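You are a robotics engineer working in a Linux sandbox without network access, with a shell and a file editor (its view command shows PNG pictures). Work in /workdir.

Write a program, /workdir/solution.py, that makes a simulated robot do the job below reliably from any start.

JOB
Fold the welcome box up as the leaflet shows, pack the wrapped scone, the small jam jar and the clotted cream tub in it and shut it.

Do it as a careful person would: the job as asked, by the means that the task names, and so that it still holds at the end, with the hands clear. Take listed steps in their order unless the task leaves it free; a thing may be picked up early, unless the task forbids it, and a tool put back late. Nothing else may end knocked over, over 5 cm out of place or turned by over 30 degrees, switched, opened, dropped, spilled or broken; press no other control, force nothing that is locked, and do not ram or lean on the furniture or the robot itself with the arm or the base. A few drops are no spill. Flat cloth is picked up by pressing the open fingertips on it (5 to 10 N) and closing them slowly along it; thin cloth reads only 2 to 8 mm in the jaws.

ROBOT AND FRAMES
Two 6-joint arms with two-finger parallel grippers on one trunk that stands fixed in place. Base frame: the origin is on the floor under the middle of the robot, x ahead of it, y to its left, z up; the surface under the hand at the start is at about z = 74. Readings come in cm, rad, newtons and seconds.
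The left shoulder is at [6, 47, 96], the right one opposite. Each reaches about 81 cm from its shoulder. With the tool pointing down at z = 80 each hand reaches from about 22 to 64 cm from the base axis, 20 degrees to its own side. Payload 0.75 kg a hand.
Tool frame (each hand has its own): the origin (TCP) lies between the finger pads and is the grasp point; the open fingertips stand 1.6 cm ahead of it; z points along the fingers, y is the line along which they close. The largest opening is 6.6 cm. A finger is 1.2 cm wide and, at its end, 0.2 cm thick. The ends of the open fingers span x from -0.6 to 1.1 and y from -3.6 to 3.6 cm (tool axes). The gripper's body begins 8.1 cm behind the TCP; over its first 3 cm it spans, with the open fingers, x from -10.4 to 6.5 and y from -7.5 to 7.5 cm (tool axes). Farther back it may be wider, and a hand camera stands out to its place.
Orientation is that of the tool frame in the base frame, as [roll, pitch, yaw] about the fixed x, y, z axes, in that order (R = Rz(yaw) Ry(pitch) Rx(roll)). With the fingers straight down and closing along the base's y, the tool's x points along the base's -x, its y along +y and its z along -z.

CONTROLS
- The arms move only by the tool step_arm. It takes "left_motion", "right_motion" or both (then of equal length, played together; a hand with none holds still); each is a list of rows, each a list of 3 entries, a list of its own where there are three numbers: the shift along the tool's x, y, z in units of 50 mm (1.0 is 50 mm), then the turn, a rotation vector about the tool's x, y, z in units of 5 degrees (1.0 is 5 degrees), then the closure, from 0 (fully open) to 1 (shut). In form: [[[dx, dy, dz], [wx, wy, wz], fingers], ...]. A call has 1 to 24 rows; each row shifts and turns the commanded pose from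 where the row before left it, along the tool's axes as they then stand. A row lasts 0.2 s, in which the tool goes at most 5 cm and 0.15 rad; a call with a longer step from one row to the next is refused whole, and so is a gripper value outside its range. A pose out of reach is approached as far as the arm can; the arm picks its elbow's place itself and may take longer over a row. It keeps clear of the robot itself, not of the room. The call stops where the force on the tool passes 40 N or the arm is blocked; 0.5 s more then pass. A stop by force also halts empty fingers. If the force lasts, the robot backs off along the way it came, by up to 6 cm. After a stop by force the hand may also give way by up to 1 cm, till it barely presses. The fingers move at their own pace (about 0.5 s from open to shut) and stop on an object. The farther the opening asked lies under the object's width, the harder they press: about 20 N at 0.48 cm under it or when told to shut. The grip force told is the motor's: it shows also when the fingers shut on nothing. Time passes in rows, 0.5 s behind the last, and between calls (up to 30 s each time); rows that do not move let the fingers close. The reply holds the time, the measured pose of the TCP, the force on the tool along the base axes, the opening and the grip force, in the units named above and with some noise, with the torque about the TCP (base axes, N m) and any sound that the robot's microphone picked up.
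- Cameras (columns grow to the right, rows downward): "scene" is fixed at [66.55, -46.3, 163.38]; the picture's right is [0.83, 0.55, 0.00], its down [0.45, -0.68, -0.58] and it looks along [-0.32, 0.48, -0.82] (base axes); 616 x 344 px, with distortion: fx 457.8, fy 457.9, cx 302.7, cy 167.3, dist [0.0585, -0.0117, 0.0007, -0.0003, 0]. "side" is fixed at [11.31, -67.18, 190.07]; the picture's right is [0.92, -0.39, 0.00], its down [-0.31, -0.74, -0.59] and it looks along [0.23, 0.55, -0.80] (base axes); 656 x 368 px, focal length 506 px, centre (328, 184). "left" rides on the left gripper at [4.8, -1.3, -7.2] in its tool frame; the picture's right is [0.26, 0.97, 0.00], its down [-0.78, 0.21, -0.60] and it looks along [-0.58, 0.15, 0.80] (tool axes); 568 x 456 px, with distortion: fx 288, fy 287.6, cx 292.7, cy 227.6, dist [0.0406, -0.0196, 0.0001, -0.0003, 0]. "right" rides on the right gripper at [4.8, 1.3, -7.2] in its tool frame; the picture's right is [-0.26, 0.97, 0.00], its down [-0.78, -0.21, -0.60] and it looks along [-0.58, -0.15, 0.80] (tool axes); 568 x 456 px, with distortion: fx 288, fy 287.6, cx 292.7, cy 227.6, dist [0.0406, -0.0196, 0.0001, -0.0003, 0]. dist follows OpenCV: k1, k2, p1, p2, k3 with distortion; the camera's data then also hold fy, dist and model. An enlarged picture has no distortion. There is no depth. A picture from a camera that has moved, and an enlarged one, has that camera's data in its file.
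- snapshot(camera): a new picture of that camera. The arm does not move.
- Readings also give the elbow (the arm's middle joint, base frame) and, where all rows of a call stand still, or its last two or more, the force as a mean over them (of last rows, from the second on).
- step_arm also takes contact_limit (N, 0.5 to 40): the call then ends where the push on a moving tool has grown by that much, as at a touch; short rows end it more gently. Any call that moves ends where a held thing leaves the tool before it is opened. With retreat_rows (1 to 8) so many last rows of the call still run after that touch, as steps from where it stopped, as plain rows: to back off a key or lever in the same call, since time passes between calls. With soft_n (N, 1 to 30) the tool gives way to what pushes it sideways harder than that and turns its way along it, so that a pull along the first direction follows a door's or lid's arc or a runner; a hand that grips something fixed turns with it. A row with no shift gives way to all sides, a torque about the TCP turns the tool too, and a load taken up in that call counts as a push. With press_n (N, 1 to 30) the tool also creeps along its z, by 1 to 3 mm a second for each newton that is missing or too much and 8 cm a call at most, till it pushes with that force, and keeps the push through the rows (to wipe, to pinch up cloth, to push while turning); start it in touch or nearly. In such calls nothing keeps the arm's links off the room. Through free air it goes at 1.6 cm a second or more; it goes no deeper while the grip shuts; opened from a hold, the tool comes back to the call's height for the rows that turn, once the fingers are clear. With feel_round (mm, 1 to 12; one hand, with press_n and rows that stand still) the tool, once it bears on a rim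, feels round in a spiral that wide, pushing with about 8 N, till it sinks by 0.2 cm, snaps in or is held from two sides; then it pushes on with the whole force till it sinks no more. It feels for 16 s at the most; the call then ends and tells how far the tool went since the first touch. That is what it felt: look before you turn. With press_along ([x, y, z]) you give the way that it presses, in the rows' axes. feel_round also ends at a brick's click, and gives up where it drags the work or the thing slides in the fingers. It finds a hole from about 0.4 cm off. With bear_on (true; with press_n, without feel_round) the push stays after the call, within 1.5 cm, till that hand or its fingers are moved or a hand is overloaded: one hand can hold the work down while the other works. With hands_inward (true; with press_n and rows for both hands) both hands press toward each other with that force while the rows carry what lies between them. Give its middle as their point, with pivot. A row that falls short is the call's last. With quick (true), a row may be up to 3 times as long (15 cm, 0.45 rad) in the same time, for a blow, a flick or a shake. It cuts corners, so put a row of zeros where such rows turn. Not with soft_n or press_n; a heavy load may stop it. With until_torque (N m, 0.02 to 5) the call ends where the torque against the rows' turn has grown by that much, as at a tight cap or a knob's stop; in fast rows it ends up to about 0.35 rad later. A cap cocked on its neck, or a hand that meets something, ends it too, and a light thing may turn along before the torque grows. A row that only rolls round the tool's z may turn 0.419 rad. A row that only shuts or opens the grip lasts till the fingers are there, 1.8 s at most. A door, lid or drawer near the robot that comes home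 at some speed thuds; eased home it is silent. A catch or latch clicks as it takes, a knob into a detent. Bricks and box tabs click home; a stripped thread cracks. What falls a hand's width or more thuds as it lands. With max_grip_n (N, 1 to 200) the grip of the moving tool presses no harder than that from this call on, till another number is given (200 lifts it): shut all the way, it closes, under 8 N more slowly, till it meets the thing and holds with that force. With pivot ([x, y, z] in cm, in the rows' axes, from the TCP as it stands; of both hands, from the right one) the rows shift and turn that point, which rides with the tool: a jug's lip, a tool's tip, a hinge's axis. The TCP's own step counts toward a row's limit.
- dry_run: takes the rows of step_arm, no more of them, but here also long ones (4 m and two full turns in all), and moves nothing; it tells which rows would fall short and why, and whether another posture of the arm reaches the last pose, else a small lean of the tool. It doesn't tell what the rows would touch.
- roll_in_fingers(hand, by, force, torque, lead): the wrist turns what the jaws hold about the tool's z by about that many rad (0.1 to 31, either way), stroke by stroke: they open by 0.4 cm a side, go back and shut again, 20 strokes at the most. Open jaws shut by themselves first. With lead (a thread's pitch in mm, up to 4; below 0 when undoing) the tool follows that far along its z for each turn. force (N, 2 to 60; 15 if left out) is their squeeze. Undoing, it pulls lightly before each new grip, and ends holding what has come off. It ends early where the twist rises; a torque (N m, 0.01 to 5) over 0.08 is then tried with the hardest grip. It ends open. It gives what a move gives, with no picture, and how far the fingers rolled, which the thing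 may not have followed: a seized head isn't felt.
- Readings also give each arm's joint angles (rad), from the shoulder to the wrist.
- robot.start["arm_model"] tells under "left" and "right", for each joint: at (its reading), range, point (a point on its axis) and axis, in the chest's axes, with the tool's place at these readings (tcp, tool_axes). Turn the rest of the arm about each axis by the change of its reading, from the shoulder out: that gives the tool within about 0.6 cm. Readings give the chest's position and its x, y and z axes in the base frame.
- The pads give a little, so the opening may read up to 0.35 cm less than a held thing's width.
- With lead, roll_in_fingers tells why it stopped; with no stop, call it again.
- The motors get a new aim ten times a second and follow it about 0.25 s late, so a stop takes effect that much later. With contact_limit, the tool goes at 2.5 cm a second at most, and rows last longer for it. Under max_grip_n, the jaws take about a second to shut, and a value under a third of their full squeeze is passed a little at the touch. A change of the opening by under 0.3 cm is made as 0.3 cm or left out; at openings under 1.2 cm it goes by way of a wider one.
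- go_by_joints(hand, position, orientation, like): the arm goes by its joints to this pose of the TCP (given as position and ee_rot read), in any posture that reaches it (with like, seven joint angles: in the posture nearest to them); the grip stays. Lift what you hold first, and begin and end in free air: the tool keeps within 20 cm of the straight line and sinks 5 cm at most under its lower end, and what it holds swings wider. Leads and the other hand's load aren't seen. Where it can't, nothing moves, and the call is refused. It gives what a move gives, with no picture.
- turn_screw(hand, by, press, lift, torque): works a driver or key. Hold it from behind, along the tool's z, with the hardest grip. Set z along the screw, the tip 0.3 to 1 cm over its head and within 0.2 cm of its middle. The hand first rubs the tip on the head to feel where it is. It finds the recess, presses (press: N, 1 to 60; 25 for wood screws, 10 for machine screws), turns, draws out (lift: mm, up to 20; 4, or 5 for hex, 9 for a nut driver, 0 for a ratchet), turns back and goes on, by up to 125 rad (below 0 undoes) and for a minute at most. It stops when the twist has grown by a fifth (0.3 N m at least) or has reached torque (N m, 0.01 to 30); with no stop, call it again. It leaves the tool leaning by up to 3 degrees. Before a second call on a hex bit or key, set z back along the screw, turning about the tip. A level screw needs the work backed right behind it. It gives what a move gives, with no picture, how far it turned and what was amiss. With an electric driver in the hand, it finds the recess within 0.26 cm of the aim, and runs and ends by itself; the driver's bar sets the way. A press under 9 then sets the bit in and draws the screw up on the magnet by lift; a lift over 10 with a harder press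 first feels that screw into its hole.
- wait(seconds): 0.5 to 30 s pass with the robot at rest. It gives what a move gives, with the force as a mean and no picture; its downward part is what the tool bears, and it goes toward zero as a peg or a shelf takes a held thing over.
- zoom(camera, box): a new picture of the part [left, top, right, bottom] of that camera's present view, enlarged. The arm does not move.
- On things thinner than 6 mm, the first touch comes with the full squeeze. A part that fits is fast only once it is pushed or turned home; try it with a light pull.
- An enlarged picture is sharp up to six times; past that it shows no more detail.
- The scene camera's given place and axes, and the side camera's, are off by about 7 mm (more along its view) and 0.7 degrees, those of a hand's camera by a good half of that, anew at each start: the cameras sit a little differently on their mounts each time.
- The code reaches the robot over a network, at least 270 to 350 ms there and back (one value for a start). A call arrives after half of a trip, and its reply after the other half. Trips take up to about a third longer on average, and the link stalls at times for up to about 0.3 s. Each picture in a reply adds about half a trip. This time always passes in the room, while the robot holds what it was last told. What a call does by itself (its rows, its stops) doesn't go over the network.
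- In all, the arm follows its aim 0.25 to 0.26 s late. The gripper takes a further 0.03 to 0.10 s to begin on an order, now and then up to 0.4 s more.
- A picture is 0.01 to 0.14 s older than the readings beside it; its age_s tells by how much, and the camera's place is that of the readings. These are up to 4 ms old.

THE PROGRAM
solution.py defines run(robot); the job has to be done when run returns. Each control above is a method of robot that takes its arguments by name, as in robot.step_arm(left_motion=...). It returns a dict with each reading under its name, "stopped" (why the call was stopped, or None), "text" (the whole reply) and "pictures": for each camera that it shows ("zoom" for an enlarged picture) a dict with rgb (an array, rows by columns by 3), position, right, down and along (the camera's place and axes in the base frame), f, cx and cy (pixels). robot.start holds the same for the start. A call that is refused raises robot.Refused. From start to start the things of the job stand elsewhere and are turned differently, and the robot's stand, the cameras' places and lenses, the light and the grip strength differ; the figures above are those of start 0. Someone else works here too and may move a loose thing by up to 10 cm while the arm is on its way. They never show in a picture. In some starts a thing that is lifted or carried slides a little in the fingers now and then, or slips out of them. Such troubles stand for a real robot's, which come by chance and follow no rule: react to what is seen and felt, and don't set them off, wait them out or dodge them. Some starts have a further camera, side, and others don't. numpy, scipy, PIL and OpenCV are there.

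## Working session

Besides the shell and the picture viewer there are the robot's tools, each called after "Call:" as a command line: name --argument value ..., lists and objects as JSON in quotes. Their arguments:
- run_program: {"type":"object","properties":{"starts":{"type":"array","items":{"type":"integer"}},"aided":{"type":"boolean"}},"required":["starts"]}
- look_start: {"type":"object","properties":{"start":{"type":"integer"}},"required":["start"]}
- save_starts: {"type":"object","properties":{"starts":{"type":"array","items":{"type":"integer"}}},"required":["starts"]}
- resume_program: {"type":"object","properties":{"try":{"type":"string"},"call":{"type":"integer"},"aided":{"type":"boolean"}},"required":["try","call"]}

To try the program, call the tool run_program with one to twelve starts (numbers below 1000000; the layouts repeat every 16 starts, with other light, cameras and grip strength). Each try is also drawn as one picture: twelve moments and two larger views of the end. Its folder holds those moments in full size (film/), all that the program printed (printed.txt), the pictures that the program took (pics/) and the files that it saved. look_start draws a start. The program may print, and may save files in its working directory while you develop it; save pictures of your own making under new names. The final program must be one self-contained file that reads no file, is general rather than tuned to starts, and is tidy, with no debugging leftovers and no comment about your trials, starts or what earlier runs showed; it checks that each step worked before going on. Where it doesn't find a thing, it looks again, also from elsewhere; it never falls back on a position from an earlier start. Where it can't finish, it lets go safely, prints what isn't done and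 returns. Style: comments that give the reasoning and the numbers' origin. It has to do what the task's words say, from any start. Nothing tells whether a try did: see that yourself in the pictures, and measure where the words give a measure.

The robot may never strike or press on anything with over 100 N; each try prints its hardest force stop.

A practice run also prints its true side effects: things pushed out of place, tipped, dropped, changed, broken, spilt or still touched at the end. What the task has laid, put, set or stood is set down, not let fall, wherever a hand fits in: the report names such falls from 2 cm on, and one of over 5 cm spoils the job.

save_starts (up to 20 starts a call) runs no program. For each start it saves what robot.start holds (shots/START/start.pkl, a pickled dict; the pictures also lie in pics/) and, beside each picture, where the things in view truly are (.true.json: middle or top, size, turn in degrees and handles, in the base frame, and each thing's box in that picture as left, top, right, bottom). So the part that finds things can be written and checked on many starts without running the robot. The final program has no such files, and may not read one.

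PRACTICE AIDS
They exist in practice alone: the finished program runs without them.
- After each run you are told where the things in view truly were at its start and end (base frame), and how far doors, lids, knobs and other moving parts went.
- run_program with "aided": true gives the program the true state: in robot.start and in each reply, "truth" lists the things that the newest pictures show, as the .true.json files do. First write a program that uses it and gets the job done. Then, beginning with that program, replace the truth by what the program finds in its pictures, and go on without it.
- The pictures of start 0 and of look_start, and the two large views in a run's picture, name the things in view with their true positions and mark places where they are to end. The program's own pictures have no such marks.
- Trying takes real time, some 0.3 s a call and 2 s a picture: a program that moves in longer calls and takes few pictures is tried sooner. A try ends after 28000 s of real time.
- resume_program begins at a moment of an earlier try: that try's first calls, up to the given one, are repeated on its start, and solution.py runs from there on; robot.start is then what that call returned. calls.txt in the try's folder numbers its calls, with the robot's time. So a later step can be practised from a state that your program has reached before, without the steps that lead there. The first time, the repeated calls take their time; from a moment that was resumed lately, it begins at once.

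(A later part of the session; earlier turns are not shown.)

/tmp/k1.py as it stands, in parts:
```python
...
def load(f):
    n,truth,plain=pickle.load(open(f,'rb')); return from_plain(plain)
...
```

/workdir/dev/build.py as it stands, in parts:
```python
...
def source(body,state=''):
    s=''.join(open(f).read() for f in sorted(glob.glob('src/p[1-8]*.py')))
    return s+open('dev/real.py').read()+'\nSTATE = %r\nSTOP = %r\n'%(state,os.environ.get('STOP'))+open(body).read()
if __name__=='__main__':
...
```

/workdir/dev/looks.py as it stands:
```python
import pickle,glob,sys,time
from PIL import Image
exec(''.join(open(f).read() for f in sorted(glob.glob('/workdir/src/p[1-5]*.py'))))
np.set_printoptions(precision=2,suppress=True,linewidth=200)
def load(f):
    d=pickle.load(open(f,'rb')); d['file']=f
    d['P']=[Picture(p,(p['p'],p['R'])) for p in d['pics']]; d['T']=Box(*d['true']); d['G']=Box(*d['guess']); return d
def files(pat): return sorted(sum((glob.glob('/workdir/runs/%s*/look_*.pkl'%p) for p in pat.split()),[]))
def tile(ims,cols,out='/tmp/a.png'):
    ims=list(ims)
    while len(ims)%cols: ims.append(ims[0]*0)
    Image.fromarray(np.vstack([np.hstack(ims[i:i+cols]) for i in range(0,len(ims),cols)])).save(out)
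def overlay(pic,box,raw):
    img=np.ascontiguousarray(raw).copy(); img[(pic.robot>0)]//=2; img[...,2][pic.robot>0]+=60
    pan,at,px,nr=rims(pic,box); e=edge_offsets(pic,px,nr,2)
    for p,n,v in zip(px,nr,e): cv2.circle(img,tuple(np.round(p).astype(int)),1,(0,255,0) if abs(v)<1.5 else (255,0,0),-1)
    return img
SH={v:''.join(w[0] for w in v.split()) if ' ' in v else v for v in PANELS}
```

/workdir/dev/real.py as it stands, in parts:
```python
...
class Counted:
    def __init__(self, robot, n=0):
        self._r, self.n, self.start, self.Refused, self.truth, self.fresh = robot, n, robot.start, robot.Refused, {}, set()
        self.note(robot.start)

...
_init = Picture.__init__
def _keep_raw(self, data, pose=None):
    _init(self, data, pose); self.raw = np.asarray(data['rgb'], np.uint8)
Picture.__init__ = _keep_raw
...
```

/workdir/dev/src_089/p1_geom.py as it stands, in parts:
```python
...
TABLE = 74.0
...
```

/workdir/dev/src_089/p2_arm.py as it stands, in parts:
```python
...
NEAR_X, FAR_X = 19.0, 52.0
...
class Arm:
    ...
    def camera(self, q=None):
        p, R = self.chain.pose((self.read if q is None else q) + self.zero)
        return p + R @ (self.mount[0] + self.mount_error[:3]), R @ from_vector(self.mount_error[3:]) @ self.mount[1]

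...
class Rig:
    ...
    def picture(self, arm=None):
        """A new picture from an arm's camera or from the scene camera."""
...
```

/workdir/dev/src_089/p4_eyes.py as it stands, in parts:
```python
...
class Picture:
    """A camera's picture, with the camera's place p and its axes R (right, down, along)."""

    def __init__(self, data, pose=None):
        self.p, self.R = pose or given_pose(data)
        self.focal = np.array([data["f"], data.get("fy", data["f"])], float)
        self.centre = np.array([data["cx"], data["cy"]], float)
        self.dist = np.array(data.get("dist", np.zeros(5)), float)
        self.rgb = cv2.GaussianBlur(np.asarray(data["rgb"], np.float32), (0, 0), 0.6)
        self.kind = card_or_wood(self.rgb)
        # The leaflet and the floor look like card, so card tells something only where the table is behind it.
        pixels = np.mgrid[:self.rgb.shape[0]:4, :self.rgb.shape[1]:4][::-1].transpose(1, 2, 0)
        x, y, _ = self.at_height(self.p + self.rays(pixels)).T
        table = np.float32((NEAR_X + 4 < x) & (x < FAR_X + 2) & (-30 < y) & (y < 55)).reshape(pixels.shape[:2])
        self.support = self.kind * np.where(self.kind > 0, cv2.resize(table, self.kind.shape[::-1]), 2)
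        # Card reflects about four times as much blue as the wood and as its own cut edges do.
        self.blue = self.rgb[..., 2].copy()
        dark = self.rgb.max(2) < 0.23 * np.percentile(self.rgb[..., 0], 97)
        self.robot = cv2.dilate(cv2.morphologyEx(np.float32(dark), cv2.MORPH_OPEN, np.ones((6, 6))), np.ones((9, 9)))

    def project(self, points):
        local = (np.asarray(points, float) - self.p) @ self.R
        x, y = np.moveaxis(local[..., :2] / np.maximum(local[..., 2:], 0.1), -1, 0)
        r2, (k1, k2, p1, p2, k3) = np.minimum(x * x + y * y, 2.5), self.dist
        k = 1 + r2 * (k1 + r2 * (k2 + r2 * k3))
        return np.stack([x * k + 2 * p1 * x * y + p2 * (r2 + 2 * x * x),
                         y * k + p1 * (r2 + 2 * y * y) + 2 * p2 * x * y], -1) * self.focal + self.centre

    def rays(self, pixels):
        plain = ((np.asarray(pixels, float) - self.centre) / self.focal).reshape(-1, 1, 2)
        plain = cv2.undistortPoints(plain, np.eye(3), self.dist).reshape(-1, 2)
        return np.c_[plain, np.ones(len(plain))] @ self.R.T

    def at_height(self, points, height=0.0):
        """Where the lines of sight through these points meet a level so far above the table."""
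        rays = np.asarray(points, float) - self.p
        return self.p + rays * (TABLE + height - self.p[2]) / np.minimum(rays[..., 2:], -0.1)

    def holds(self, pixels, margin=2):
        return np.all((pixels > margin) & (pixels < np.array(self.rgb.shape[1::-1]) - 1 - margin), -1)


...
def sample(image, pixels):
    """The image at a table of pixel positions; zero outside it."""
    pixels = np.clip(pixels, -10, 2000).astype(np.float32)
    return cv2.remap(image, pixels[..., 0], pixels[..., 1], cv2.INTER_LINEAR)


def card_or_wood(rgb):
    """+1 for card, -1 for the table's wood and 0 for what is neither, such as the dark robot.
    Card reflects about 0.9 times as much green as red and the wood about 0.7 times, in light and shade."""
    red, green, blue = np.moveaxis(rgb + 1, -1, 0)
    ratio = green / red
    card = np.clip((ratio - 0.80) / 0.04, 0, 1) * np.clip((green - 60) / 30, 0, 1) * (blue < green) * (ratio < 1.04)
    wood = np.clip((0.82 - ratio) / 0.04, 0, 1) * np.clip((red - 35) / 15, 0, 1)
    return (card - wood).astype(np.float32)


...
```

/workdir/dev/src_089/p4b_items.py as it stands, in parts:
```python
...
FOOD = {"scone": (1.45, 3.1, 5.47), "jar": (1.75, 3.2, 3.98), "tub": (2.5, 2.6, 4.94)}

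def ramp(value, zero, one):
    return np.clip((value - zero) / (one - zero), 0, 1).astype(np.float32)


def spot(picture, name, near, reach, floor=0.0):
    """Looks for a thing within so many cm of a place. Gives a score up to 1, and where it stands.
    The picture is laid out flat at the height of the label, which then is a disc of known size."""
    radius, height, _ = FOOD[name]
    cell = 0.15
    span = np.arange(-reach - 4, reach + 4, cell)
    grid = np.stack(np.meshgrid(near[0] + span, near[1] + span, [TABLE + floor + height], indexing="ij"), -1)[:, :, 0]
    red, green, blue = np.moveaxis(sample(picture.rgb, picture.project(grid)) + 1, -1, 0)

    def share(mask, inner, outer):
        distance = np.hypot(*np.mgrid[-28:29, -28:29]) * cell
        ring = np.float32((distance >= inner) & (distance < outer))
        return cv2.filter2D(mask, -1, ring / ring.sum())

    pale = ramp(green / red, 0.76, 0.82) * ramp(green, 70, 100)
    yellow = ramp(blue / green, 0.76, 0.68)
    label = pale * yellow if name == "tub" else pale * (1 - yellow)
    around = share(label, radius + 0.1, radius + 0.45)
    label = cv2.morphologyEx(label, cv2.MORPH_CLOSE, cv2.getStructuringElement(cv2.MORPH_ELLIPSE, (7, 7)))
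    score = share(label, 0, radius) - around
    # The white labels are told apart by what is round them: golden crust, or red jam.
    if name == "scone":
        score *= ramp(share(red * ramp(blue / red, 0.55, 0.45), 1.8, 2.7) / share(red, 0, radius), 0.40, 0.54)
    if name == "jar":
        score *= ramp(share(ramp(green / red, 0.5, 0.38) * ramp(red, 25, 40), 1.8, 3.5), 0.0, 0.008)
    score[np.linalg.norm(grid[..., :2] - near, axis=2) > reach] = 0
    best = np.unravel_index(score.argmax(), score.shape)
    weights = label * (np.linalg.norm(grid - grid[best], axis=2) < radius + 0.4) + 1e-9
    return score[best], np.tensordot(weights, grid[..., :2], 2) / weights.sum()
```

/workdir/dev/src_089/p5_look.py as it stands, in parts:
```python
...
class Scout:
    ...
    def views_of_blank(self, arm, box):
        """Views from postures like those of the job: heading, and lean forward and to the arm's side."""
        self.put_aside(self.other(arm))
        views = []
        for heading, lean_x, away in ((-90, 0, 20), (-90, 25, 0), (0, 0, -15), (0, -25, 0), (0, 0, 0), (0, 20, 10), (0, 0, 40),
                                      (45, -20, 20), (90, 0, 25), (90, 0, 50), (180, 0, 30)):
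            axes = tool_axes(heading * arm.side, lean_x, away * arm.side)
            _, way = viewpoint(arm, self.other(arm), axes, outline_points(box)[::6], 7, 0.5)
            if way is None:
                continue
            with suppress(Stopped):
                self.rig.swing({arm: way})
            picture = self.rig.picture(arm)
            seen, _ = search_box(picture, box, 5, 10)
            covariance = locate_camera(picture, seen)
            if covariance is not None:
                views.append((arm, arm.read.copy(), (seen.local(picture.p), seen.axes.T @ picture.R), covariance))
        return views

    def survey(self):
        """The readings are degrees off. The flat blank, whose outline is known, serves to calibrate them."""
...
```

View /tmp/a.png

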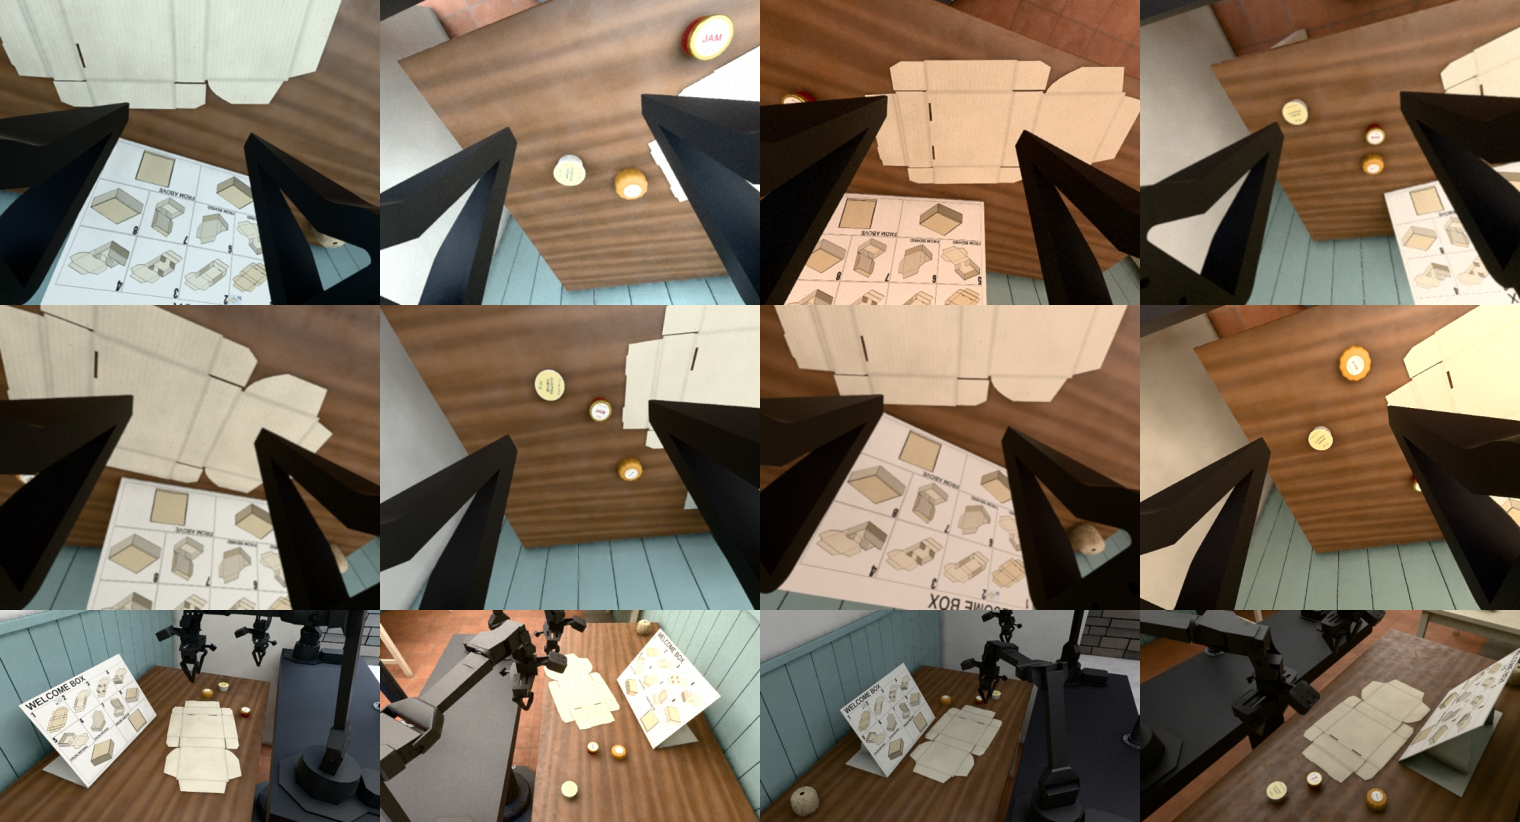

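```bash
cd /workdir; cat > /tmp/c3.py <<'E'
exec(open('/workdir/dev/looks.py').read())
for run,cam in (('089_start12','right'),('089_start3','right'),('089_start11','left')):
    print(run,cam)
    fs=sorted(glob.glob(f'/workdir/runs/{run}/pics/*_{cam}.png'),key=lambda f:int(f.split('/')[-1].split('_')[0]))
    for f in fs[:30:2]:
        a=np.asarray(Image.open(f).convert('RGB')).astype(np.float32); k=card_or_wood(cv2.GaussianBlur(a,(0,0),1))
        C=np.median(a[k>0.9],0); W=np.median(a[k<-0.9],0); m=a.reshape(-1,3).mean(0); lin=((a/255)**2.2).reshape(-1,3).mean(0)
        print('  ',f[-13:-4],'card%3.0f%% G%.0f %.2f %.2f'%(100*(k>0.9).mean(),C[1],C[1]/C[0],C[2]/C[1]),'wood G%.0f %.2f %.2f'%(W[1],W[1]/W[0],W[2]/W[1]),'mean',m.round(),'lin',lin.round(2))
E
python3 /tmp/c3.py
```

```text
089_start12 right
   000_right card 16% G165 0.93 0.92 wood G93 0.72 0.73 mean [117.  97.  82.] lin [0.24 0.17 0.13]
   037_right card 19% G253 1.00 0.91 wood G107 0.73 0.73 mean [124. 104.  88.] lin [0.31 0.23 0.17]
   042_right card 23% G235 0.93 0.91 wood G80 0.69 0.68 mean [124. 102.  85.] lin [0.31 0.23 0.17]
   047_right card 32% G237 0.94 0.91 wood G87 0.70 0.70 mean [137. 116.  99.] lin [0.38 0.3  0.23]
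   052_right card 24% G253 0.99 0.92 wood G95 0.71 0.74 mean [132. 112.  95.] lin [0.37 0.29 0.23]
   058_right card 34% G247 0.97 0.91 wood G113 0.74 0.75 mean [132. 118. 103.] lin [0.37 0.32 0.25]
   063_right card  4% G196 0.91 0.90 wood G81 0.69 0.67 mean [102.  87.  72.] lin [0.18 0.14 0.12]
   076_right card  9% G146 0.93 0.90 wood G87 0.69 0.68 mean [103.  89.  75.] lin [0.19 0.15 0.12]
   093_right card 15% G240 0.94 0.86 wood G87 0.71 0.70 mean [119.  95.  74.] lin [0.27 0.19 0.13]
   102_right card  4% G194 0.91 0.87 wood G88 0.69 0.67 mean [112.  95.  79.] lin [0.21 0.17 0.14]
   114_right card  9% G153 0.93 0.91 wood G94 0.69 0.69 mean [110.  95.  81.] lin [0.21 0.17 0.14]
   124_right card 15% G248 0.98 0.86 wood G90 0.71 0.70 mean [122.  98.  77.] lin [0.28 0.2  0.14]
   132_right card  4% G168 0.93 0.89 wood G97 0.69 0.67 mean [123. 104.  88.] lin [0.26 0.21 0.17]
   144_right card  9% G140 0.93 0.91 wood G85 0.69 0.68 mean [99. 85. 72.] lin [0.17 0.14 0.11]
   155_right card 15% G232 0.93 0.86 wood G84 0.71 0.70 mean [116.  92.  72.] lin [0.26 0.18 0.12]
089_start3 right
   000_right card 27% G140 0.91 0.86 wood G67 0.67 0.58 mean [98. 81. 64.] lin [0.18 0.13 0.09]
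   036_right card 13% G209 0.91 0.86 wood G88 0.72 0.68 mean [97. 76. 57.] lin [0.2  0.13 0.08]
   041_right card 28% G205 0.91 0.86 wood G71 0.66 0.58 mean [115.  92.  71.] lin [0.26 0.19 0.13]
   046_right card 25% G205 0.90 0.85 wood G84 0.71 0.71 mean [119.  95.  74.] lin [0.29 0.2  0.13]
   053_right card 19% G206 0.91 0.85 wood G89 0.72 0.71 mean [99. 82. 65.] lin [0.22 0.16 0.1 ]
   058_right card 14% G195 0.91 0.84 wood G62 0.65 0.52 mean [91. 75. 56.] lin [0.16 0.12 0.08]
   077_right card 12% G212 0.92 0.72 wood G68 0.66 0.56 mean [96. 73. 50.] lin [0.18 0.11 0.07]
   145_right card 43% G209 0.91 0.87 wood G82 0.69 0.65 mean [129. 111.  92.] lin [0.37 0.28 0.2 ]
   149_right card 40% G206 0.91 0.86 wood G69 0.66 0.54 mean [129. 115.  96.] lin [0.34 0.28 0.21]
   153_right card 37% G225 0.91 0.87 wood G81 0.68 0.63 mean [144. 120.  98.] lin [0.42 0.31 0.22]
   158_right card 40% G213 0.91 0.86 wood G67 0.65 0.54 mean [132. 114.  92.] lin [0.37 0.29 0.21]
   162_right card 30% G217 0.91 0.86 wood G83 0.69 0.67 mean [125. 104.  84.] lin [0.33 0.24 0.17]
   188_right card 29% G210 0.91 0.87 wood G69 0.64 0.58 mean [117.  95.  74.] lin [0.28 0.21 0.14]
   275_right card 33% G205 0.91 0.86 wood G72 0.67 0.60 mean [123. 100.  78.] lin [0.3  0.22 0.15]
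   340_right card 39% G209 0.92 0.88 wood G69 0.66 0.55 mean [130. 109.  87.] lin [0.34 0.26 0.18]
089_start11 left
   /000_left card 37% G181 0.87 0.80 wood G70 0.65 0.50 mean [120.  98.  72.] lin [0.29 0.2  0.13]
   /007_left card 34% G168 0.88 0.80 wood G73 0.66 0.58 mean [106.  84.  60.] lin [0.23 0.15 0.09]
   /012_left card 43% G175 0.88 0.80 wood G57 0.61 0.39 mean [120. 102.  77.] lin [0.29 0.22 0.14]
   /017_left card 26% G173 0.87 0.79 wood G72 0.65 0.51 mean [111.  85.  57.] lin [0.23 0.15 0.08]
   /022_left card 30% G187 0.87 0.80 wood G71 0.66 0.51 mean [116.  93.  66.] lin [0.27 0.19 0.11]
   /027_left card 30% G183 0.87 0.79 wood G76 0.66 0.59 mean [108.  86.  62.] lin [0.25 0.17 0.1 ]
   /098_left card 45% G186 0.88 0.80 wood G70 0.65 0.47 mean [129. 107.  79.] lin [0.33 0.24 0.15]
   /133_left card 49% G181 0.87 0.80 wood G65 0.64 0.45 mean [130. 108.  82.] lin [0.33 0.24 0.15]
   /156_left card 42% G186 0.88 0.80 wood G66 0.64 0.45 mean [127. 105.  78.] lin [0.32 0.24 0.15]
   /179_left card 45% G178 0.87 0.80 wood G63 0.64 0.46 mean [121. 100.  74.] lin [0.29 0.21 0.13]
   /184_left card 39% G169 0.88 0.80 wood G60 0.63 0.45 mean [103.  84.  61.] lin [0.23 0.16 0.1 ]
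   /188_left card 42% G182 0.88 0.80 wood G59 0.61 0.37 mean [124. 107.  81.] lin [0.31 0.24 0.15]
   /193_left card 41% G174 0.87 0.80 wood G63 0.63 0.46 mean [119.  96.  68.] lin [0.28 0.19 0.11]
   /197_left card 38% G189 0.88 0.79 wood G70 0.65 0.46 mean [125. 102.  74.] lin [0.31 0.22 0.13]
   /201_left card 39% G181 0.87 0.80 wood G61 0.62 0.41 mean [114.  92.  65.] lin [0.28 0.19 0.11]
```

```bash
cd /workdir
cat src/p2_arm.py | sed -n 1,280p; cat dev/reg2.py
```

```text
# ---------------------------------------------------------------- arms

OPEN = 6.6
# The middle of the fingers' ends in the tool frame, and a fingertip's thickness.
TIP = np.array([0.3, 0.0, 1.65])
TIP_THICK = 0.18
# The joints' stiffness (N cm / rad), and the lag (rad) by which they trail their aim against friction.
STIFFNESS = np.array([15000.0, 20000.0, 35000.0, 4500.0, 12000.0, 1500.0])
FRICTION = np.array([0.0025, 0.017, 0.0077, 0.0025, 0.0033, 0.0025])
# Balls that cover the open hand, in the tool frame: x, y, z and radius.
HAND = np.array([(0.3, s * y, z, r) for s in (-1, 1) for y, z, r in ((3.4, 0.7, 1.0), (3.9, -1.8, 1.8), (4.5, -5, 2.8), (5.5, -8.8, 2.6))]
                + [(0, 0, -9, 3), (0, 0, -13, 4), (0, 0, -19, 4.5), (-5, 0, -12, 3), (-9, 0, -11.7, 3.5), (5, 0, -8, 2.4)])
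# The corners of the open fingers' ends and bases, the wrist and both cameras, in the tool frame.
HULL = np.array([(x, y, z) for xs, half, zs in (((-0.2, 0.8), 3.5, (1.65,)), ((-2.5, 3.1), 7.5, (-7.5, -10)), ((-4, 4), 4, (-22,)),
                                               ((-11.5, -7), 2.3, (-9, -14)), ((6.3,), 2.3, (-6.5, -9)))
                 for x in xs for y in (-half, half) for z in zs])
# The hands keep between the robot's platform and the leaflet's stand, which leans back by 20 degrees.
NEAR_X, FAR_X = 19.0, 52.0
# The wrist, 20 cm behind the tool, gets at most 59 cm from the shoulder.
REACH = 57.5


def extent(p, R):
    """How far a hand reaches toward the leaflet, and downward."""
    hull = p + HULL @ R.T
    return np.array([(hull[:, 0] - 0.36 * (hull[:, 2] - TABLE)).max(), -hull[:, 2].min()])


def told_pose(reply, name):
    """A tool's pose as the robot reads it."""
    return np.array(reply[name + "_position"]), Rotation.from_euler("xyz", reply[name + "_ee_rot"]).as_matrix()


class Way:
    """A waypoint: the tool's pose, the opening (cm) and the force (N) to push with."""

    def __init__(self, p, R, width, push=(0, 0, 0), shut=False):
        self.p, self.R, self.width, self.shut = np.array(p, float), R, width, shut
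        self.push = np.array(push, float)

    def moved(self, by):
        return Way(self.p + by, self.R, self.width, shut=self.shut)

    def back(self, by):
        return self.moved(-by * self.R[:, 2])


class Arm:
    """One arm: where it is wanted, and the aim that its soft joints need to get there."""

    def __init__(self, name, start):
        self.name = name
        self.side = 1 if name == "left" else -1
        self.chain = Chain(start["arm_model"][name], np.round(start["chest position"]))
        self.zero = np.zeros(6)           # true joint angles less their readings
        self.longer = 0.0                 # how much farther the fingers reach than the readings tell
        self.q = self.chain.q0.copy()     # the readings wanted
        self.read = self.q.copy()
        self.width, self.closure, self.push = OPEN, 0.0, np.zeros(3)
        # At the start the robot aims straight down, and the hand hangs about 0.5 cm under that aim.
        self.aim = (self.chain.p0 + 0.5 * UP, tool_axes(0))
        self.loaded = self.q.copy()
        self.sense = np.zeros(6)          # the way each joint last went, -1 to 1
        self.trim = np.zeros(6)           # a measured correction of the aim
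        self.command = self.q.copy()      # the joint angles aimed at
        p, R = told_pose(start, name)
        eye, camera = given_pose(start["pictures"][name])
        self.mount, self.mount_error = ((eye - p) @ R, R.T @ camera), np.zeros(6)
        self.checks = 1                   # how often the robot's own aim was checked against the readings

    def pose(self, q=None):
        p, R = self.chain.pose((self.read if q is None else q) + self.zero)
        return p + self.longer * R[:, 2], R

    def camera(self, q=None):
        p, R = self.chain.pose((self.read if q is None else q) + self.zero)
        return p + R @ (self.mount[0] + self.mount_error[:3]), R @ from_vector(self.mount_error[3:]) @ self.mount[1]

    def balls(self, q):
        """Middles and radii of balls that cover the hand and the forearm."""
        p, R, points, _ = self.chain.links(q + self.zero)
        return np.r_[p + HAND[:, :3] @ R.T, np.linspace(points[4], points[2], 7)], np.r_[HAND[:, 3], np.full(7, 4.5)]

    def gap(self, q, other):
        """How near this arm comes to the other one at these joint angles."""
        (a, r), (b, s) = self.balls(q), other.balls(other.q)
        return (np.linalg.norm(a[:, None] - b, axis=2) - r[:, None] - s).min()

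    def tip(self):
        p, R = self.pose()
        return p + R @ TIP

    def way(self):
        return Way(*self.pose(self.q), self.width, self.push, self.closure == 1 and self.width > 0)

    def solve(self, way, q):
        q, error = self.chain.solve(way.p - self.longer * way.R[:, 2], way.R, q + self.zero)
        return q - self.zero, error

    def stretch(self, way):
        """From the shoulder to the wrist."""
        return way.p - 20 * way.R[:, 2] - self.chain.points[1]

    def posture(self, way):
        """Joint angles for a pose with the wrist bent the usual way, or None if out of reach."""
        to = self.stretch(way)
        waist = np.arctan2(-self.side * to[1], to[0])
        for roll in (0.0, 2.0, -2.0):
            seed = np.array([waist * np.sign(self.chain.q0[0]), 0.5, 1.2, 0.0, 1.3, roll])
            q, error = self.solve(way, seed)
            if error < 0.05 and q[4] > 0:
                return q
        return None

    def reaches(self, way):
        return np.linalg.norm(self.stretch(way)) < REACH and self.posture(way) is not None

    def row(self, q, closure, push):
        """The step_arm row that brings the joints to q while the fingertips push with that force."""
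        p, R, points, axes = self.chain.links(q)
        loaded = q + np.cross(axes, p + R @ TIP - points) @ push / STIFFNESS
        self.sense = np.clip(self.sense + (loaded - self.loaded) / 0.0005, -1, 1)
        # The motors make up for most of the arm's weight. What is left bends each joint in
        # proportion to the weight's lever (cm), which also adds to the shoulder's friction.
        hand = p - 14 * R[:, 2]
        lever = [cross(at - points[j], UP) @ axes[j]
                 for j, at in ((1, hand), (1, points[2]), (2, hand), (5, hand - 9 * R[:, 0]))]
        sag = 1e-3 * np.array([0, 0.24 * lever[0] + 0.2 * lever[1], 0.12 * lever[2], 0, 0, 0.4 * lever[3]])
        friction = FRICTION + np.array([0, 3e-4 * (abs(lever[0]) - 40), 0, 0, 0, 0])
        self.command = loaded + sag + self.sense * friction + self.trim
        p, R = self.chain.pose(self.command)
        p0, R0 = self.aim
        shift, turn = R0.T @ (p - p0), to_vector(R0.T @ R)
        shift *= min(1, 4.95 / (np.linalg.norm(shift) + 1e-9))
        turn *= min(1, 0.148 / (np.linalg.norm(turn) + 1e-9))
        self.aim = (p0 + R0 @ shift, R0 @ from_vector(turn))
        self.q, self.loaded, self.closure, self.push = q, loaded, closure, push
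        return [(shift / 5).tolist(), np.degrees(turn / 5).tolist(), float(np.clip(closure, 0, 1))]

    def line(self, ways, speed=3.5):
        """Steps (q, closure, push) along straight lines through the waypoints; speed in cm a row."""
        steps, q, last, closure = [], self.q, self.way(), self.closure
        for way in ways:
            turn = to_vector(last.R.T @ way.R)
            goal = 1.0 if way.shut else 1 - way.width / OPEN
            count = int(np.ceil(max(np.linalg.norm(way.p - last.p) / speed,
                                    np.linalg.norm(turn) / min(0.12, 0.04 + 0.05 * speed),
                                    np.linalg.norm(way.push - last.push) / 4, abs(goal - closure) / 0.35, 1e-3)))
            for f in np.arange(1, count + 1) / count:
                q, error = self.solve(Way(last.p + f * (way.p - last.p), last.R @ from_vector(f * turn), 0), q)
                if error > 0.15:
                    raise Trouble(f"the {self.name} hand cannot reach {np.round(way.p).tolist()}")
                steps.append((q, closure + f * (goal - closure), last.push + f * (way.push - last.push)))
            last, closure = way, goal
        self.width = last.width
        return steps

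    def swing(self, way):
        """Steps to a waypoint with all joints turning evenly, for long moves through free air."""
        q = self.posture(way)
        if q is None:
            raise Trouble(f"the {self.name} hand cannot reach {np.round(way.p).tolist()}")
        poses = [self.pose(self.q + f * (q - self.q)) for f in np.linspace(0, 1, 9)]
        count = int(np.ceil(8 * max(max(np.linalg.norm(b[0] - a[0]) / 4.0,
                                        np.linalg.norm(to_vector(a[1].T @ b[1])) / 0.135)
                                    for a, b in zip(poses, poses[1:])) + 1e-3))
        steps, goal, self.width = [], 1.0 if way.shut else 1 - way.width / OPEN, way.width
        # On its way the hand comes no lower and no nearer to the leaflet than at its ends.
        bounds = np.max([extent(*poses[0]), extent(*poses[-1]), (FAR_X - 2, -np.inf)], 0)
        for f in np.arange(1, count + 1) / count:
            between = self.q + f * (q - self.q)
            p, R = self.pose(between)
            far, low = np.maximum(extent(p, R) - bounds, 0)
            steps.append((self.solve(Way(p + (-far, 0, low), R, 0), between)[0],
                          self.closure + f * (goal - self.closure), np.zeros(3)))
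        return steps


class Stopped(Exception):
    """The robot ended a move early."""


class Rig:
    """Both arms."""

    heard = ""

    def __init__(self, robot):
        self.robot, self.reply = robot, robot.start
        self.left, self.right = Arm("left", robot.start), Arm("right", robot.start)
        self.arms = (self.left, self.right)

    def took(self, reply):
        self.reply = reply
        self.heard += str(reply.get("heard", ""))
        for arm in self.arms:
            # The angles are told to 0.001 rad, 0.05 cm at the hand; the hand's place is told more finely.
            q = np.array(reply[arm.name + "_joint angles"])[Chain.USED]
            p, _, points, axes = arm.chain.links(q)
            J = np.cross(axes, p - points).T
            arm.read = q + J.T @ np.linalg.solve(J @ J.T + 400 * np.eye(3), told_pose(self.reply, arm.name)[0] - p)
        return reply

    def opening(self, arm):
        return self.reply[arm.name + "_width"]

    def force(self, arm):
        return np.array(self.reply[arm.name + "_wrist_force"])

    def restart(self, arm):
        """After a move that ended early, the robot aims at about where the hand is."""
        arm.aim, arm.q, arm.loaded = told_pose(self.reply, arm.name), arm.read.copy(), arm.read.copy()
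        arm.push, arm.sense, arm.checks = np.zeros(3), np.zeros(6), 0

    def play(self, paths, loose=False, **options):
        """Plays {arm: steps} together; the shorter path waits at its end. The robot stops when a thing
        leaves the fingers. Where they only bend card between them (loose), the move goes on from there."""
        first, count = 0, max(map(len, paths.values()), default=0)
        while first < count:
            rows = {arm.name + "_motion": [arm.row(*steps[min(k, len(steps) - 1)])
                                           for k in range(first, min(count, first + 24))]
                    for arm, steps in paths.items()}
            try:
                reply = self.took(self.robot.step_arm(**rows, **options))
            except self.robot.Refused as refusal:
                reply = {"stopped": str(refusal)}
            short = [f"{key}: {reply[key]}" for key in reply if "out of reach" in key]
            if reply["stopped"] or short:
                for arm in self.arms if reply["stopped"] else paths:
                    self.restart(arm)
                slipped = re.search(r"row (\d+).*held thing left", reply["stopped"] or "")
                if not (loose and slipped):
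                    raise Stopped(reply["stopped"] or short[0])
                first += max(1, int(slipped[1]) - 1)
            else:
                first += 24

    def move(self, arm, *ways, speed=3.5, **options):
        self.play({arm: arm.line(ways, speed)}, **options)

    def swing(self, goals):
        for arm in goals:
            arm.trim[:] = 0
        self.play({arm: arm.swing(way) for arm, way in goals.items()})
        for arm in goals:
            # Rows only tell changes. In free air, the readings show what the robot aims at.
            arm.checks = min(arm.checks + 1, 4)
            (p0, R0), (p, R) = arm.aim, arm.chain.pose(arm.command + arm.read - arm.q)
            arm.aim = (p0 + (p - p0) / arm.checks, R0 @ from_vector(to_vector(R0.T @ R) / arm.checks))

    def picture(self, arm=None):
        """A new picture from an arm's camera or from the scene camera."""
        name = arm.name if arm else "scene"
        data = self.robot.snapshot(camera=name)["pictures"][name]
        if arm is None:
            return Picture(data)
        # The picture comes without readings, but the camera's told place gives them.
        eye, camera = given_pose(data)
        R = camera @ arm.mount[1].T
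        arm.read = arm.chain.solve(eye - R @ arm.mount[0], R, arm.read)[0]
        return Picture(data, arm.camera())

    def rest(self, seconds):
        self.took(self.robot.wait(seconds=seconds))

    def settle(self, arm, tolerance=0.15):
        """In free air: corrects the aim by what the readings show."""
        if np.linalg.norm(arm.pose(arm.q)[0] - arm.pose()[0]) > tolerance:
            arm.trim += np.clip(arm.q - arm.read, -0.02, 0.02)
            self.play({arm: [(arm.q, arm.closure, arm.push)]})

    def squeeze(self, arm, newtons):
        """Shuts the fingers on something with this force and gives their opening."""
        self.play({arm: [(arm.q, 1.0, arm.push)] * 6}, loose=True, max_grip_n=newtons)
        arm.width = self.opening(arm)
        return arm.width
"""reg2.py srcdir runs [v]: the after-step looks with their outcomes"""
import sys,glob
src=open('/workdir/dev/looks.py').read().replace('/workdir/src',sys.argv[1]); exec(src)
L=("front","top","inner")
def outcomes(at):
    w=at.split(); what=at.split(' the ',1)[-1]
    if at.startswith('lift'): return [{what:23}]
    if at.endswith('side'): e=[f'{w[2]} {x} ear' for x in ('front','back')]; return [{what:93}|dict.fromkeys(e,-42),{what:70}|dict.fromkeys(e,.1)]
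    if at.endswith('ear'): return [{what:90.1},{what:30}]
    if at.startswith('raise'): return [dict(zip(L,s)) for s in ((25,2,54),(10,2,10))]
    if at.startswith('lock'): return [dict(zip(L,s)) for s in ((90,90,90),(52,35,79))]
    if at.endswith('wing'): return [{what:102},{what:50}]
    if at.endswith('flap'): return [{"back":25,"lid":3,"flap":59},{"back":3,"lid":1,"flap":30}]
    if at.startswith('shut'): return [dict(back=88,lid=93,flap=87),dict(back=50,lid=47,flap=62),dict(back=48,lid=20,flap=59)]
    return [{}]
res=[]
for f in files(sys.argv[2]):
    d=pickle.load(open(f,'rb'))
    if len(d['pics'])<2 or d['tilt']>1 or '084_start10' in f and int(f[-8:-4])>160 or '084_start14' in f and int(f[-8:-4])>830 or '084_start15' in f and int(f[-8:-4])>300: continue
    d=load(f); T=d['T']; outs=outcomes(d['at']); worked=[n for n in outs[-1] if n!='top']
    gs=[d['G'].but(**o) for o in outs+[{}]]
    b,sh=track(d['P'],gs+[search_box(d['P'][0],g,13,16)[0] for g in gs],worked)
    e={SH[k]:(round(T.folds[k]),round(b.folds[k])) for k in worked if abs(T.folds[k]-b.folds[k])>6}
    res.append((sh,*(b.origin-T.origin)[:2],b.yaw-T.yaw,np.mean([abs(T.folds[k]-b.folds[k]) for k in worked] or [0])))
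    if e or sh<0.5 or np.abs(res[-1][1:3]).max()>0.6: print(f[14:],d['at'][:18],'%.2f'%sh,(b.origin-T.origin)[:2],e)
v=np.array(res); print(len(v),'share',np.percentile(v[:,0],[0,5,50]),'rms',np.sqrt((v[:,1:]**2).mean(0)))
```

```bash
cd /workdir; python3 - <<'E'
import re
p='src/p4_eyes.py'; s=open(p).read()
s=s.replace('''    def __init__(self, data, pose=None):
        self.p, self.R = pose''','''    def __init__(self, data, pose=None, balance=None):
        self.p, self.R = pose''')
s=s.replace('''        self.rgb = cv2.GaussianBlur(np.asarray(data["rgb"], np.float32), (0, 0), 0.6)
        self.kind = card_or_wood(self.rgb)
        # The leaflet and the floor look like card, so card tells something only where the table is behind it.
        pixels = np.mgrid[:self.rgb.shape[0]:4, :self.rgb.shape[1]:4][::-1].transpose(1, 2, 0)
        x, y, _ = self.at_height(self.p + self.rays(pixels)).T
        table = np.float32((NEAR_X + 4 < x) & (x < FAR_X + 2) & (-30 < y) & (y < 55)).reshape(pixels.shape[:2])
        self.support = self.kind * np.where(self.kind > 0, cv2.resize(table, self.kind.shape[::-1]), 2)
''','''        rgb = cv2.GaussianBlur(np.asarray(data["rgb"], np.float32), (0, 0), 0.6)
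        pixels = np.mgrid[:rgb.shape[0]:4, :rgb.shape[1]:4][::-1].transpose(1, 2, 0)
        x, y, _ = self.at_height(self.p + self.rays(pixels)).T
        table = ((NEAR_X + 4 < x) & (x < FAR_X + 2) & (-30 < y) & (y < 55)).reshape(pixels.shape[:2])
        self.balance = white_balance(rgb[::4, ::4][table]) if balance is None else balance
        self.rgb = rgb * np.float32(self.balance)
        self.kind = card_or_wood(self.rgb)
        # The leaflet and the floor look like card, so card tells something only where the table is behind it.
        self.support = self.kind * np.where(self.kind > 0, cv2.resize(np.float32(table), self.kind.shape[::-1]), 2)
''')
s=s.replace('''def card_or_wood(rgb):
    """+1 for card, -1 for the table's wood and 0 for what is neither, such as the dark robot.
    Card reflects about 0.9 times as much green as red and the wood about 0.7 times, in light and shade."""
    red, green, blue = np.moveaxis(rgb + 1, -1, 0)
    ratio = green / red
    card = np.clip((ratio - 0.80) / 0.04, 0, 1) * np.clip((green - 60) / 30, 0, 1) * (blue < green) * (ratio < 1.04)
    wood = np.clip((0.82 - ratio) / 0.04, 0, 1) * np.clip((red - 35) / 15, 0, 1)
    return (card - wood).astype(np.float32)
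''','''def ramp(value, zero, one):
    return np.clip((value - zero) / (one - zero), 0, 1).astype(np.float32)


def white_balance(colours):
    """The gains that take a camera's colour cast away, from its colours of card and wood. In plain light, card
    has 0.93 times as much green as red and the wood 0.69 times, and card 0.86 times as much blue as green."""
    red, green, blue = np.vstack([colours, (200, 186, 160), (90, 62, 34)]).T + 1
    card = blue > 0.7 * np.percentile(blue, 98)
    wood = ~card & (red > 45) & (green < 0.88 * red)
    gain = (0.93 + 0.69) / (np.median((green / red)[card]) + np.median(np.append((green / red)[wood], 0.69)))
    return np.array([1, gain, gain * 0.86 / np.median((blue / green)[card])])


def card_or_wood(rgb):
    """+1 for card, -1 for the table's wood and 0 for what is neither, such as the dark robot."""
    red, green, blue = np.moveaxis(rgb + 1, -1, 0)
    ratio = green / red
    # Where a camera saturates, card loses its colour.
    card = ramp(ratio, 0.80, 0.84) * ramp(green, 60, 90) * ((blue < green) & (ratio < 1.04) | (red > 240))
    return card - ramp(ratio, 0.82, 0.78) * ramp(red, 35, 50)
''')
open(p,'w').write(s)
p='src/p4b_items.py'; s=open(p).read()
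s=s.replace('''def ramp(value, zero, one):
    return np.clip((value - zero) / (one - zero), 0, 1).astype(np.float32)


''','')
s=s.replace("yellow = ramp(blue / green, 0.76, 0.68)","yellow = ramp(blue / green, 0.81, 0.76)")
open(p,'w').write(s)
p='src/p2_arm.py'; s=open(p).read()
s=s.replace('''        self.checks = 1 ''','''        self.balance = None               # the camera's white balance
        self.checks = 1 ''')
s=s.replace("return Picture(data, arm.camera())","return Picture(data, arm.camera(), arm.balance)")
open(p,'w').write(s)
p='src/p5_look.py'; s=open(p).read()
s=s.replace('''        views = []
        for heading''','''        views, balances, arm.balance = [], [], None
        for heading''')
s=s.replace('''seen.axes.T @ picture.R), covariance))
''','''seen.axes.T @ picture.R), covariance))
                balances.append(picture.balance)
        arm.balance = np.median(balances, 0) if views else None
''')
open(p,'w').write(s)
p='dev/real.py'; s=open(p).read()
s=s.replace('''def _keep_raw(self, data, pose=None):
    _init(self, data, pose);''','''def _keep_raw(self, data, pose=None, balance=None):
    _init(self, data, pose, balance);''')
open(p,'w').write(s)
E
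python3 dev/cols2.py 2>&1 | tail -42; python3 - <<'E'
import json,glob,pickle,numpy as np
z=[];c=[]
for d in glob.glob('/workdir/shots/*'):
    t=json.load(open(d+'/pics/000_scene.true.json')); t=t if isinstance(t,list) else t.get('things',t)
    z+= [x['centre'][2] for x in t if x['name']=='clotted cream tub']
    s=pickle.load(open(d+'/start.pkl','rb')); c.append(s['chest position'])
print(set(z),np.min(c,0),np.max(c,0))
E
```

```text
hand
        cG [152.48 161.61 175.95 206.89 230.88 237.86 247.13]
      cg/r [0.89 0.9  0.91 0.93 0.95 0.96 0.97]
      cb/g [0.85 0.85 0.86 0.86 0.86 0.86 0.86]
   card_ok [0.94 0.99 0.99 1.   1.   1.   1.  ]
        wG [ 43.79  46.63  52.54  73.59  94.86 105.76 122.65]
      wg/r [0.62 0.63 0.64 0.68 0.72 0.73 0.73]
      wb/g [0.29 0.37 0.42 0.61 0.7  0.72 0.78]
   wood_ok [0.56 0.86 0.89 0.95 1.   1.   1.  ]
     score [0. 0. 0. 0. 0. 0. 0.]
       err [0. 0. 0. 0. 0. 0. 0.]
scene
        cG [144.91 161.02 177.49 200.03 229.88 234.51 235.99]
      cg/r [0.87 0.89 0.9  0.93 0.95 0.96 0.96]
      cb/g [0.86 0.86 0.86 0.86 0.86 0.86 0.86]
   card_ok [0.99 0.99 1.   1.   1.   1.   1.  ]
        wG [ 47.76  51.49  54.43  66.96  82.71  95.36 129.78]
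      wg/r [0.65 0.65 0.65 0.68 0.71 0.75 0.87]
      wb/g [0.37 0.4  0.46 0.6  0.73 0.8  0.82]
   wood_ok [0.43 0.55 0.64 0.92 0.98 0.98 0.99]
     score [0.53 0.6  0.67 0.84 0.91 0.91 0.92]
       err [0.1  0.27 0.48 1.14 2.11 2.87 3.26]
(116, 'right') [247.13   0.97   0.85   0.99  90.56   0.63   0.61   0.96   0.     0.  ]
(7, 'right') [242.32   0.95   0.86   0.99  82.86   0.66   0.6    0.96   0.     0.  ]
(15, 'right') [238.91   0.94   0.86   0.99  88.51   0.67   0.63   0.97   0.     0.  ]
(5, 'right') [237.87   0.93   0.86   0.99  94.8    0.68   0.67   0.95   0.     0.  ]
(9, 'left') [237.77   0.94   0.86   1.    69.73   0.64   0.44   0.92   0.     0.  ]
(124, 'scene') [235.99   0.93   0.86   1.    80.93   0.68   0.6    0.95   0.82   1.17]
(128, 'right') [235.8    0.93   0.86   0.99  96.08   0.68   0.63   0.98   0.     0.  ]
(100, 'scene') [234.64   0.93   0.86   1.    84.49   0.68   0.59   0.95   0.82   0.91]
card (138, 'left') [215.65   0.91   0.86   0.94  75.     0.68   0.65   0.85   0.     0.  ]
card (124, 'right') [220.72   0.91   0.86   0.98 106.85   0.7    0.7    0.9    0.     0.  ]
card (104, 'right') [232.65   0.92   0.86   0.98  94.12   0.69   0.65   0.91   0.     0.  ]
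card (8, 'right') [215.58   0.91   0.86   0.99  95.56   0.71   0.67   0.91   0.     0.  ]
card (139, 'right') [209.45   0.91   0.86   0.99  89.12   0.72   0.7    0.96   0.     0.  ]
wood (11, 'scene') [223.85   0.9    0.86   0.99  69.03   0.87   0.79   0.43   0.63   3.26]
wood (102, 'scene') [208.45   0.93   0.86   1.    66.89   0.7    0.75   0.55   0.69   1.81]
wood (108, 'scene') [212.27   0.91   0.86   1.    63.29   0.7    0.69   0.55   0.73   1.52]
wood (125, 'left') [211.19   0.93   0.86   1.    50.95   0.73   0.6    0.56   0.     0.  ]
wood (9, 'scene') [211.52   0.91   0.86   1.    72.94   0.68   0.64   0.59   0.77   0.41]
wood (137, 'scene') [215.89   0.9    0.86   1.    78.44   0.69   0.66   0.6    0.66   0.94]
{75.3} [-3.000e-02 -1.000e-02  9.598e+01] [2.000e-02 2.000e-02 9.603e+01]
```

```bash
cd /workdir; cat > dev/spots.py <<'E'
import json,re,os
exec(open('/workdir/dev/looks.py').read())
NM={'wrapped scone':'scone','small jam jar':'jar','clotted cream tub':'tub'}
hit={n:[] for n in FOOD}; false={n:[] for n in FOOD}
for d in sorted(glob.glob('/workdir/shots/*'),key=lambda s:int(os.path.basename(s))):
    st=pickle.load(open(d+'/start.pkl','rb')); T={}; V={}
    for c in ('left','right','scene'):
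        t=json.load(open(f'{d}/pics/000_{c}.true.json')); t=t if isinstance(t,list) else t.get('things',t)
        T.update({x['name']:x for x in t}); V[c]={x['name'] for x in t}
    for c in ('left','right'):
        pic=Picture(st['pictures'][c])
        for full,n in NM.items():
            if full not in T: continue
            true=np.array(T[full]['centre'][:2])
            s,at=spot(pic,n,(45,-10),28)
            a=np.linspace(0,6.28,16); ring=np.c_[true[0]+3.5*np.cos(a),true[1]+3.5*np.sin(a),0*a+TABLE+3]
            px=pic.project(ring); clear=pic.holds(px).all() and sample(pic.robot,px[None]).max()==0
            ok=np.linalg.norm(at-true)<4.5
            if clear: hit[n].append((s if ok else 0,os.path.basename(d),c))
            if not ok: false[n].append((s,os.path.basename(d),c,at.round().tolist()))
for n in FOOD:
    h=sorted(hit[n]); print(n,len(h),'median %.2f'%h[len(h)//2][0],'low',[(round(float(a),2),*b) for a,*b in h[:5]]); print('   false',[(round(float(a),2),*b) for a,*b in sorted(false[n])[::-1][:4]])
E
python3 dev/spots.py
```

```text
scone 33 median 0.98 low [(0.9, '14', 'right'), (0.92, '117', 'right'), (0.94, '126', 'right'), (0.94, '131', 'right'), (0.95, '110', 'right')]
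   false [(0.49, '9', 'right', [49.0, -17.0]), (0.49, '130', 'right', [46.0, -21.0]), (0.38, '139', 'right', [45.0, -18.0]), (0.37, '131', 'left', [47.0, -11.0])]
jar 35 median 0.92 low [(0.0, '10', 'right'), (0.0, '109', 'right'), (0.0, '111', 'right'), (0.0, '125', 'right'), (0.0, '127', 'right')]
   false [(0.46, '116', 'right', [21.0, -23.0]), (0.38, '102', 'left', [45.0, 3.0]), (0.09, '133', 'left', [45.0, -14.0]), (0.08, '5', 'left', [46.0, -14.0])]
tub 39 median 0.74 low [(0.48, '14', 'right'), (0.49, '7', 'right'), (0.49, '110', 'right'), (0.5, '1', 'right'), (0.5, '126', 'right')]
   false [(0.37, '122', 'right', [66.0, -15.0]), (0.33, '101', 'left', [62.0, 10.0]), (0.32, '121', 'left', [62.0, 3.0]), (0.32, '11', 'left', [68.0, -2.0])]
```

```bash
cd /workdir; cat > /tmp/s2.py <<'E'
import json,re,os
exec(open('/workdir/dev/looks.py').read())
ims=[]
for st_,full,n in (('10','small jam jar','jar'),('109','small jam jar','jar'),('111','small jam jar','jar'),('125','small jam jar','jar'),('14','clotted cream tub','tub'),('7','clotted cream tub','tub'),('110','clotted cream tub','tub'),('1','clotted cream tub','tub')):
    d='/workdir/shots/'+st_; st=pickle.load(open(d+'/start.pkl','rb'))
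    T={}
    for c in ('scene','right'):
        t=json.load(open(f'{d}/pics/000_{c}.true.json')); t=t if isinstance(t,list) else t.get('things',t); T.update({x['name']:x for x in t})
    true=np.array(T[full]['centre'][:2]); pic=Picture(st['pictures']['right'])
    span=np.arange(-7,7,0.1); grid=np.stack(np.meshgrid(true[0]+span,true[1]+span,[TABLE+FOOD[n][1]],indexing='ij'),-1)[:,:,0]
    rgb=sample(pic.rgb,pic.project(grid)); red,green,blue=np.moveaxis(rgb+1,-1,0)
    pale = ramp(green / red, 0.76, 0.82) * ramp(green, 70, 100); yellow = ramp(blue / green, 0.81, 0.76)
    m=np.dstack([pale*yellow,pale*(1-yellow),ramp(green / red, 0.5, 0.38) * ramp(red, 25, 40)])*255
    ims.append(np.vstack([rgb.clip(0,255),m]).astype(np.uint8)); print(st_,n,true,spot(pic,n,true,5))
tile(ims,8)
E
python3 /tmp/s2.py
```

```text
10 jar [ 34.2 -26.5] (np.float32(0.0), array([ 34.12, -26.57]))
109 jar [ 37.9 -16.4] (np.float32(0.0), array([ 37.82, -16.47]))
111 jar [34.4 -7.2] (np.float32(0.0), array([34.32, -7.27]))
125 jar [ 37.9 -16.4] (np.float32(0.0), array([ 37.82, -16.47]))
14 tub [ 44.1 -12.8] (np.float32(0.47684848), array([ 45.6 , -12.47]))
7 tub [ 50.9 -16. ] (np.float32(0.49886018), array([ 52.82, -17.59]))
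110 tub [ 44.1 -12.8] (np.float32(0.48516), array([ 45.84, -12.09]))
1 tub [ 30.2 -15.6] (np.float32(0.5074618), array([ 29.89, -16.27]))
```

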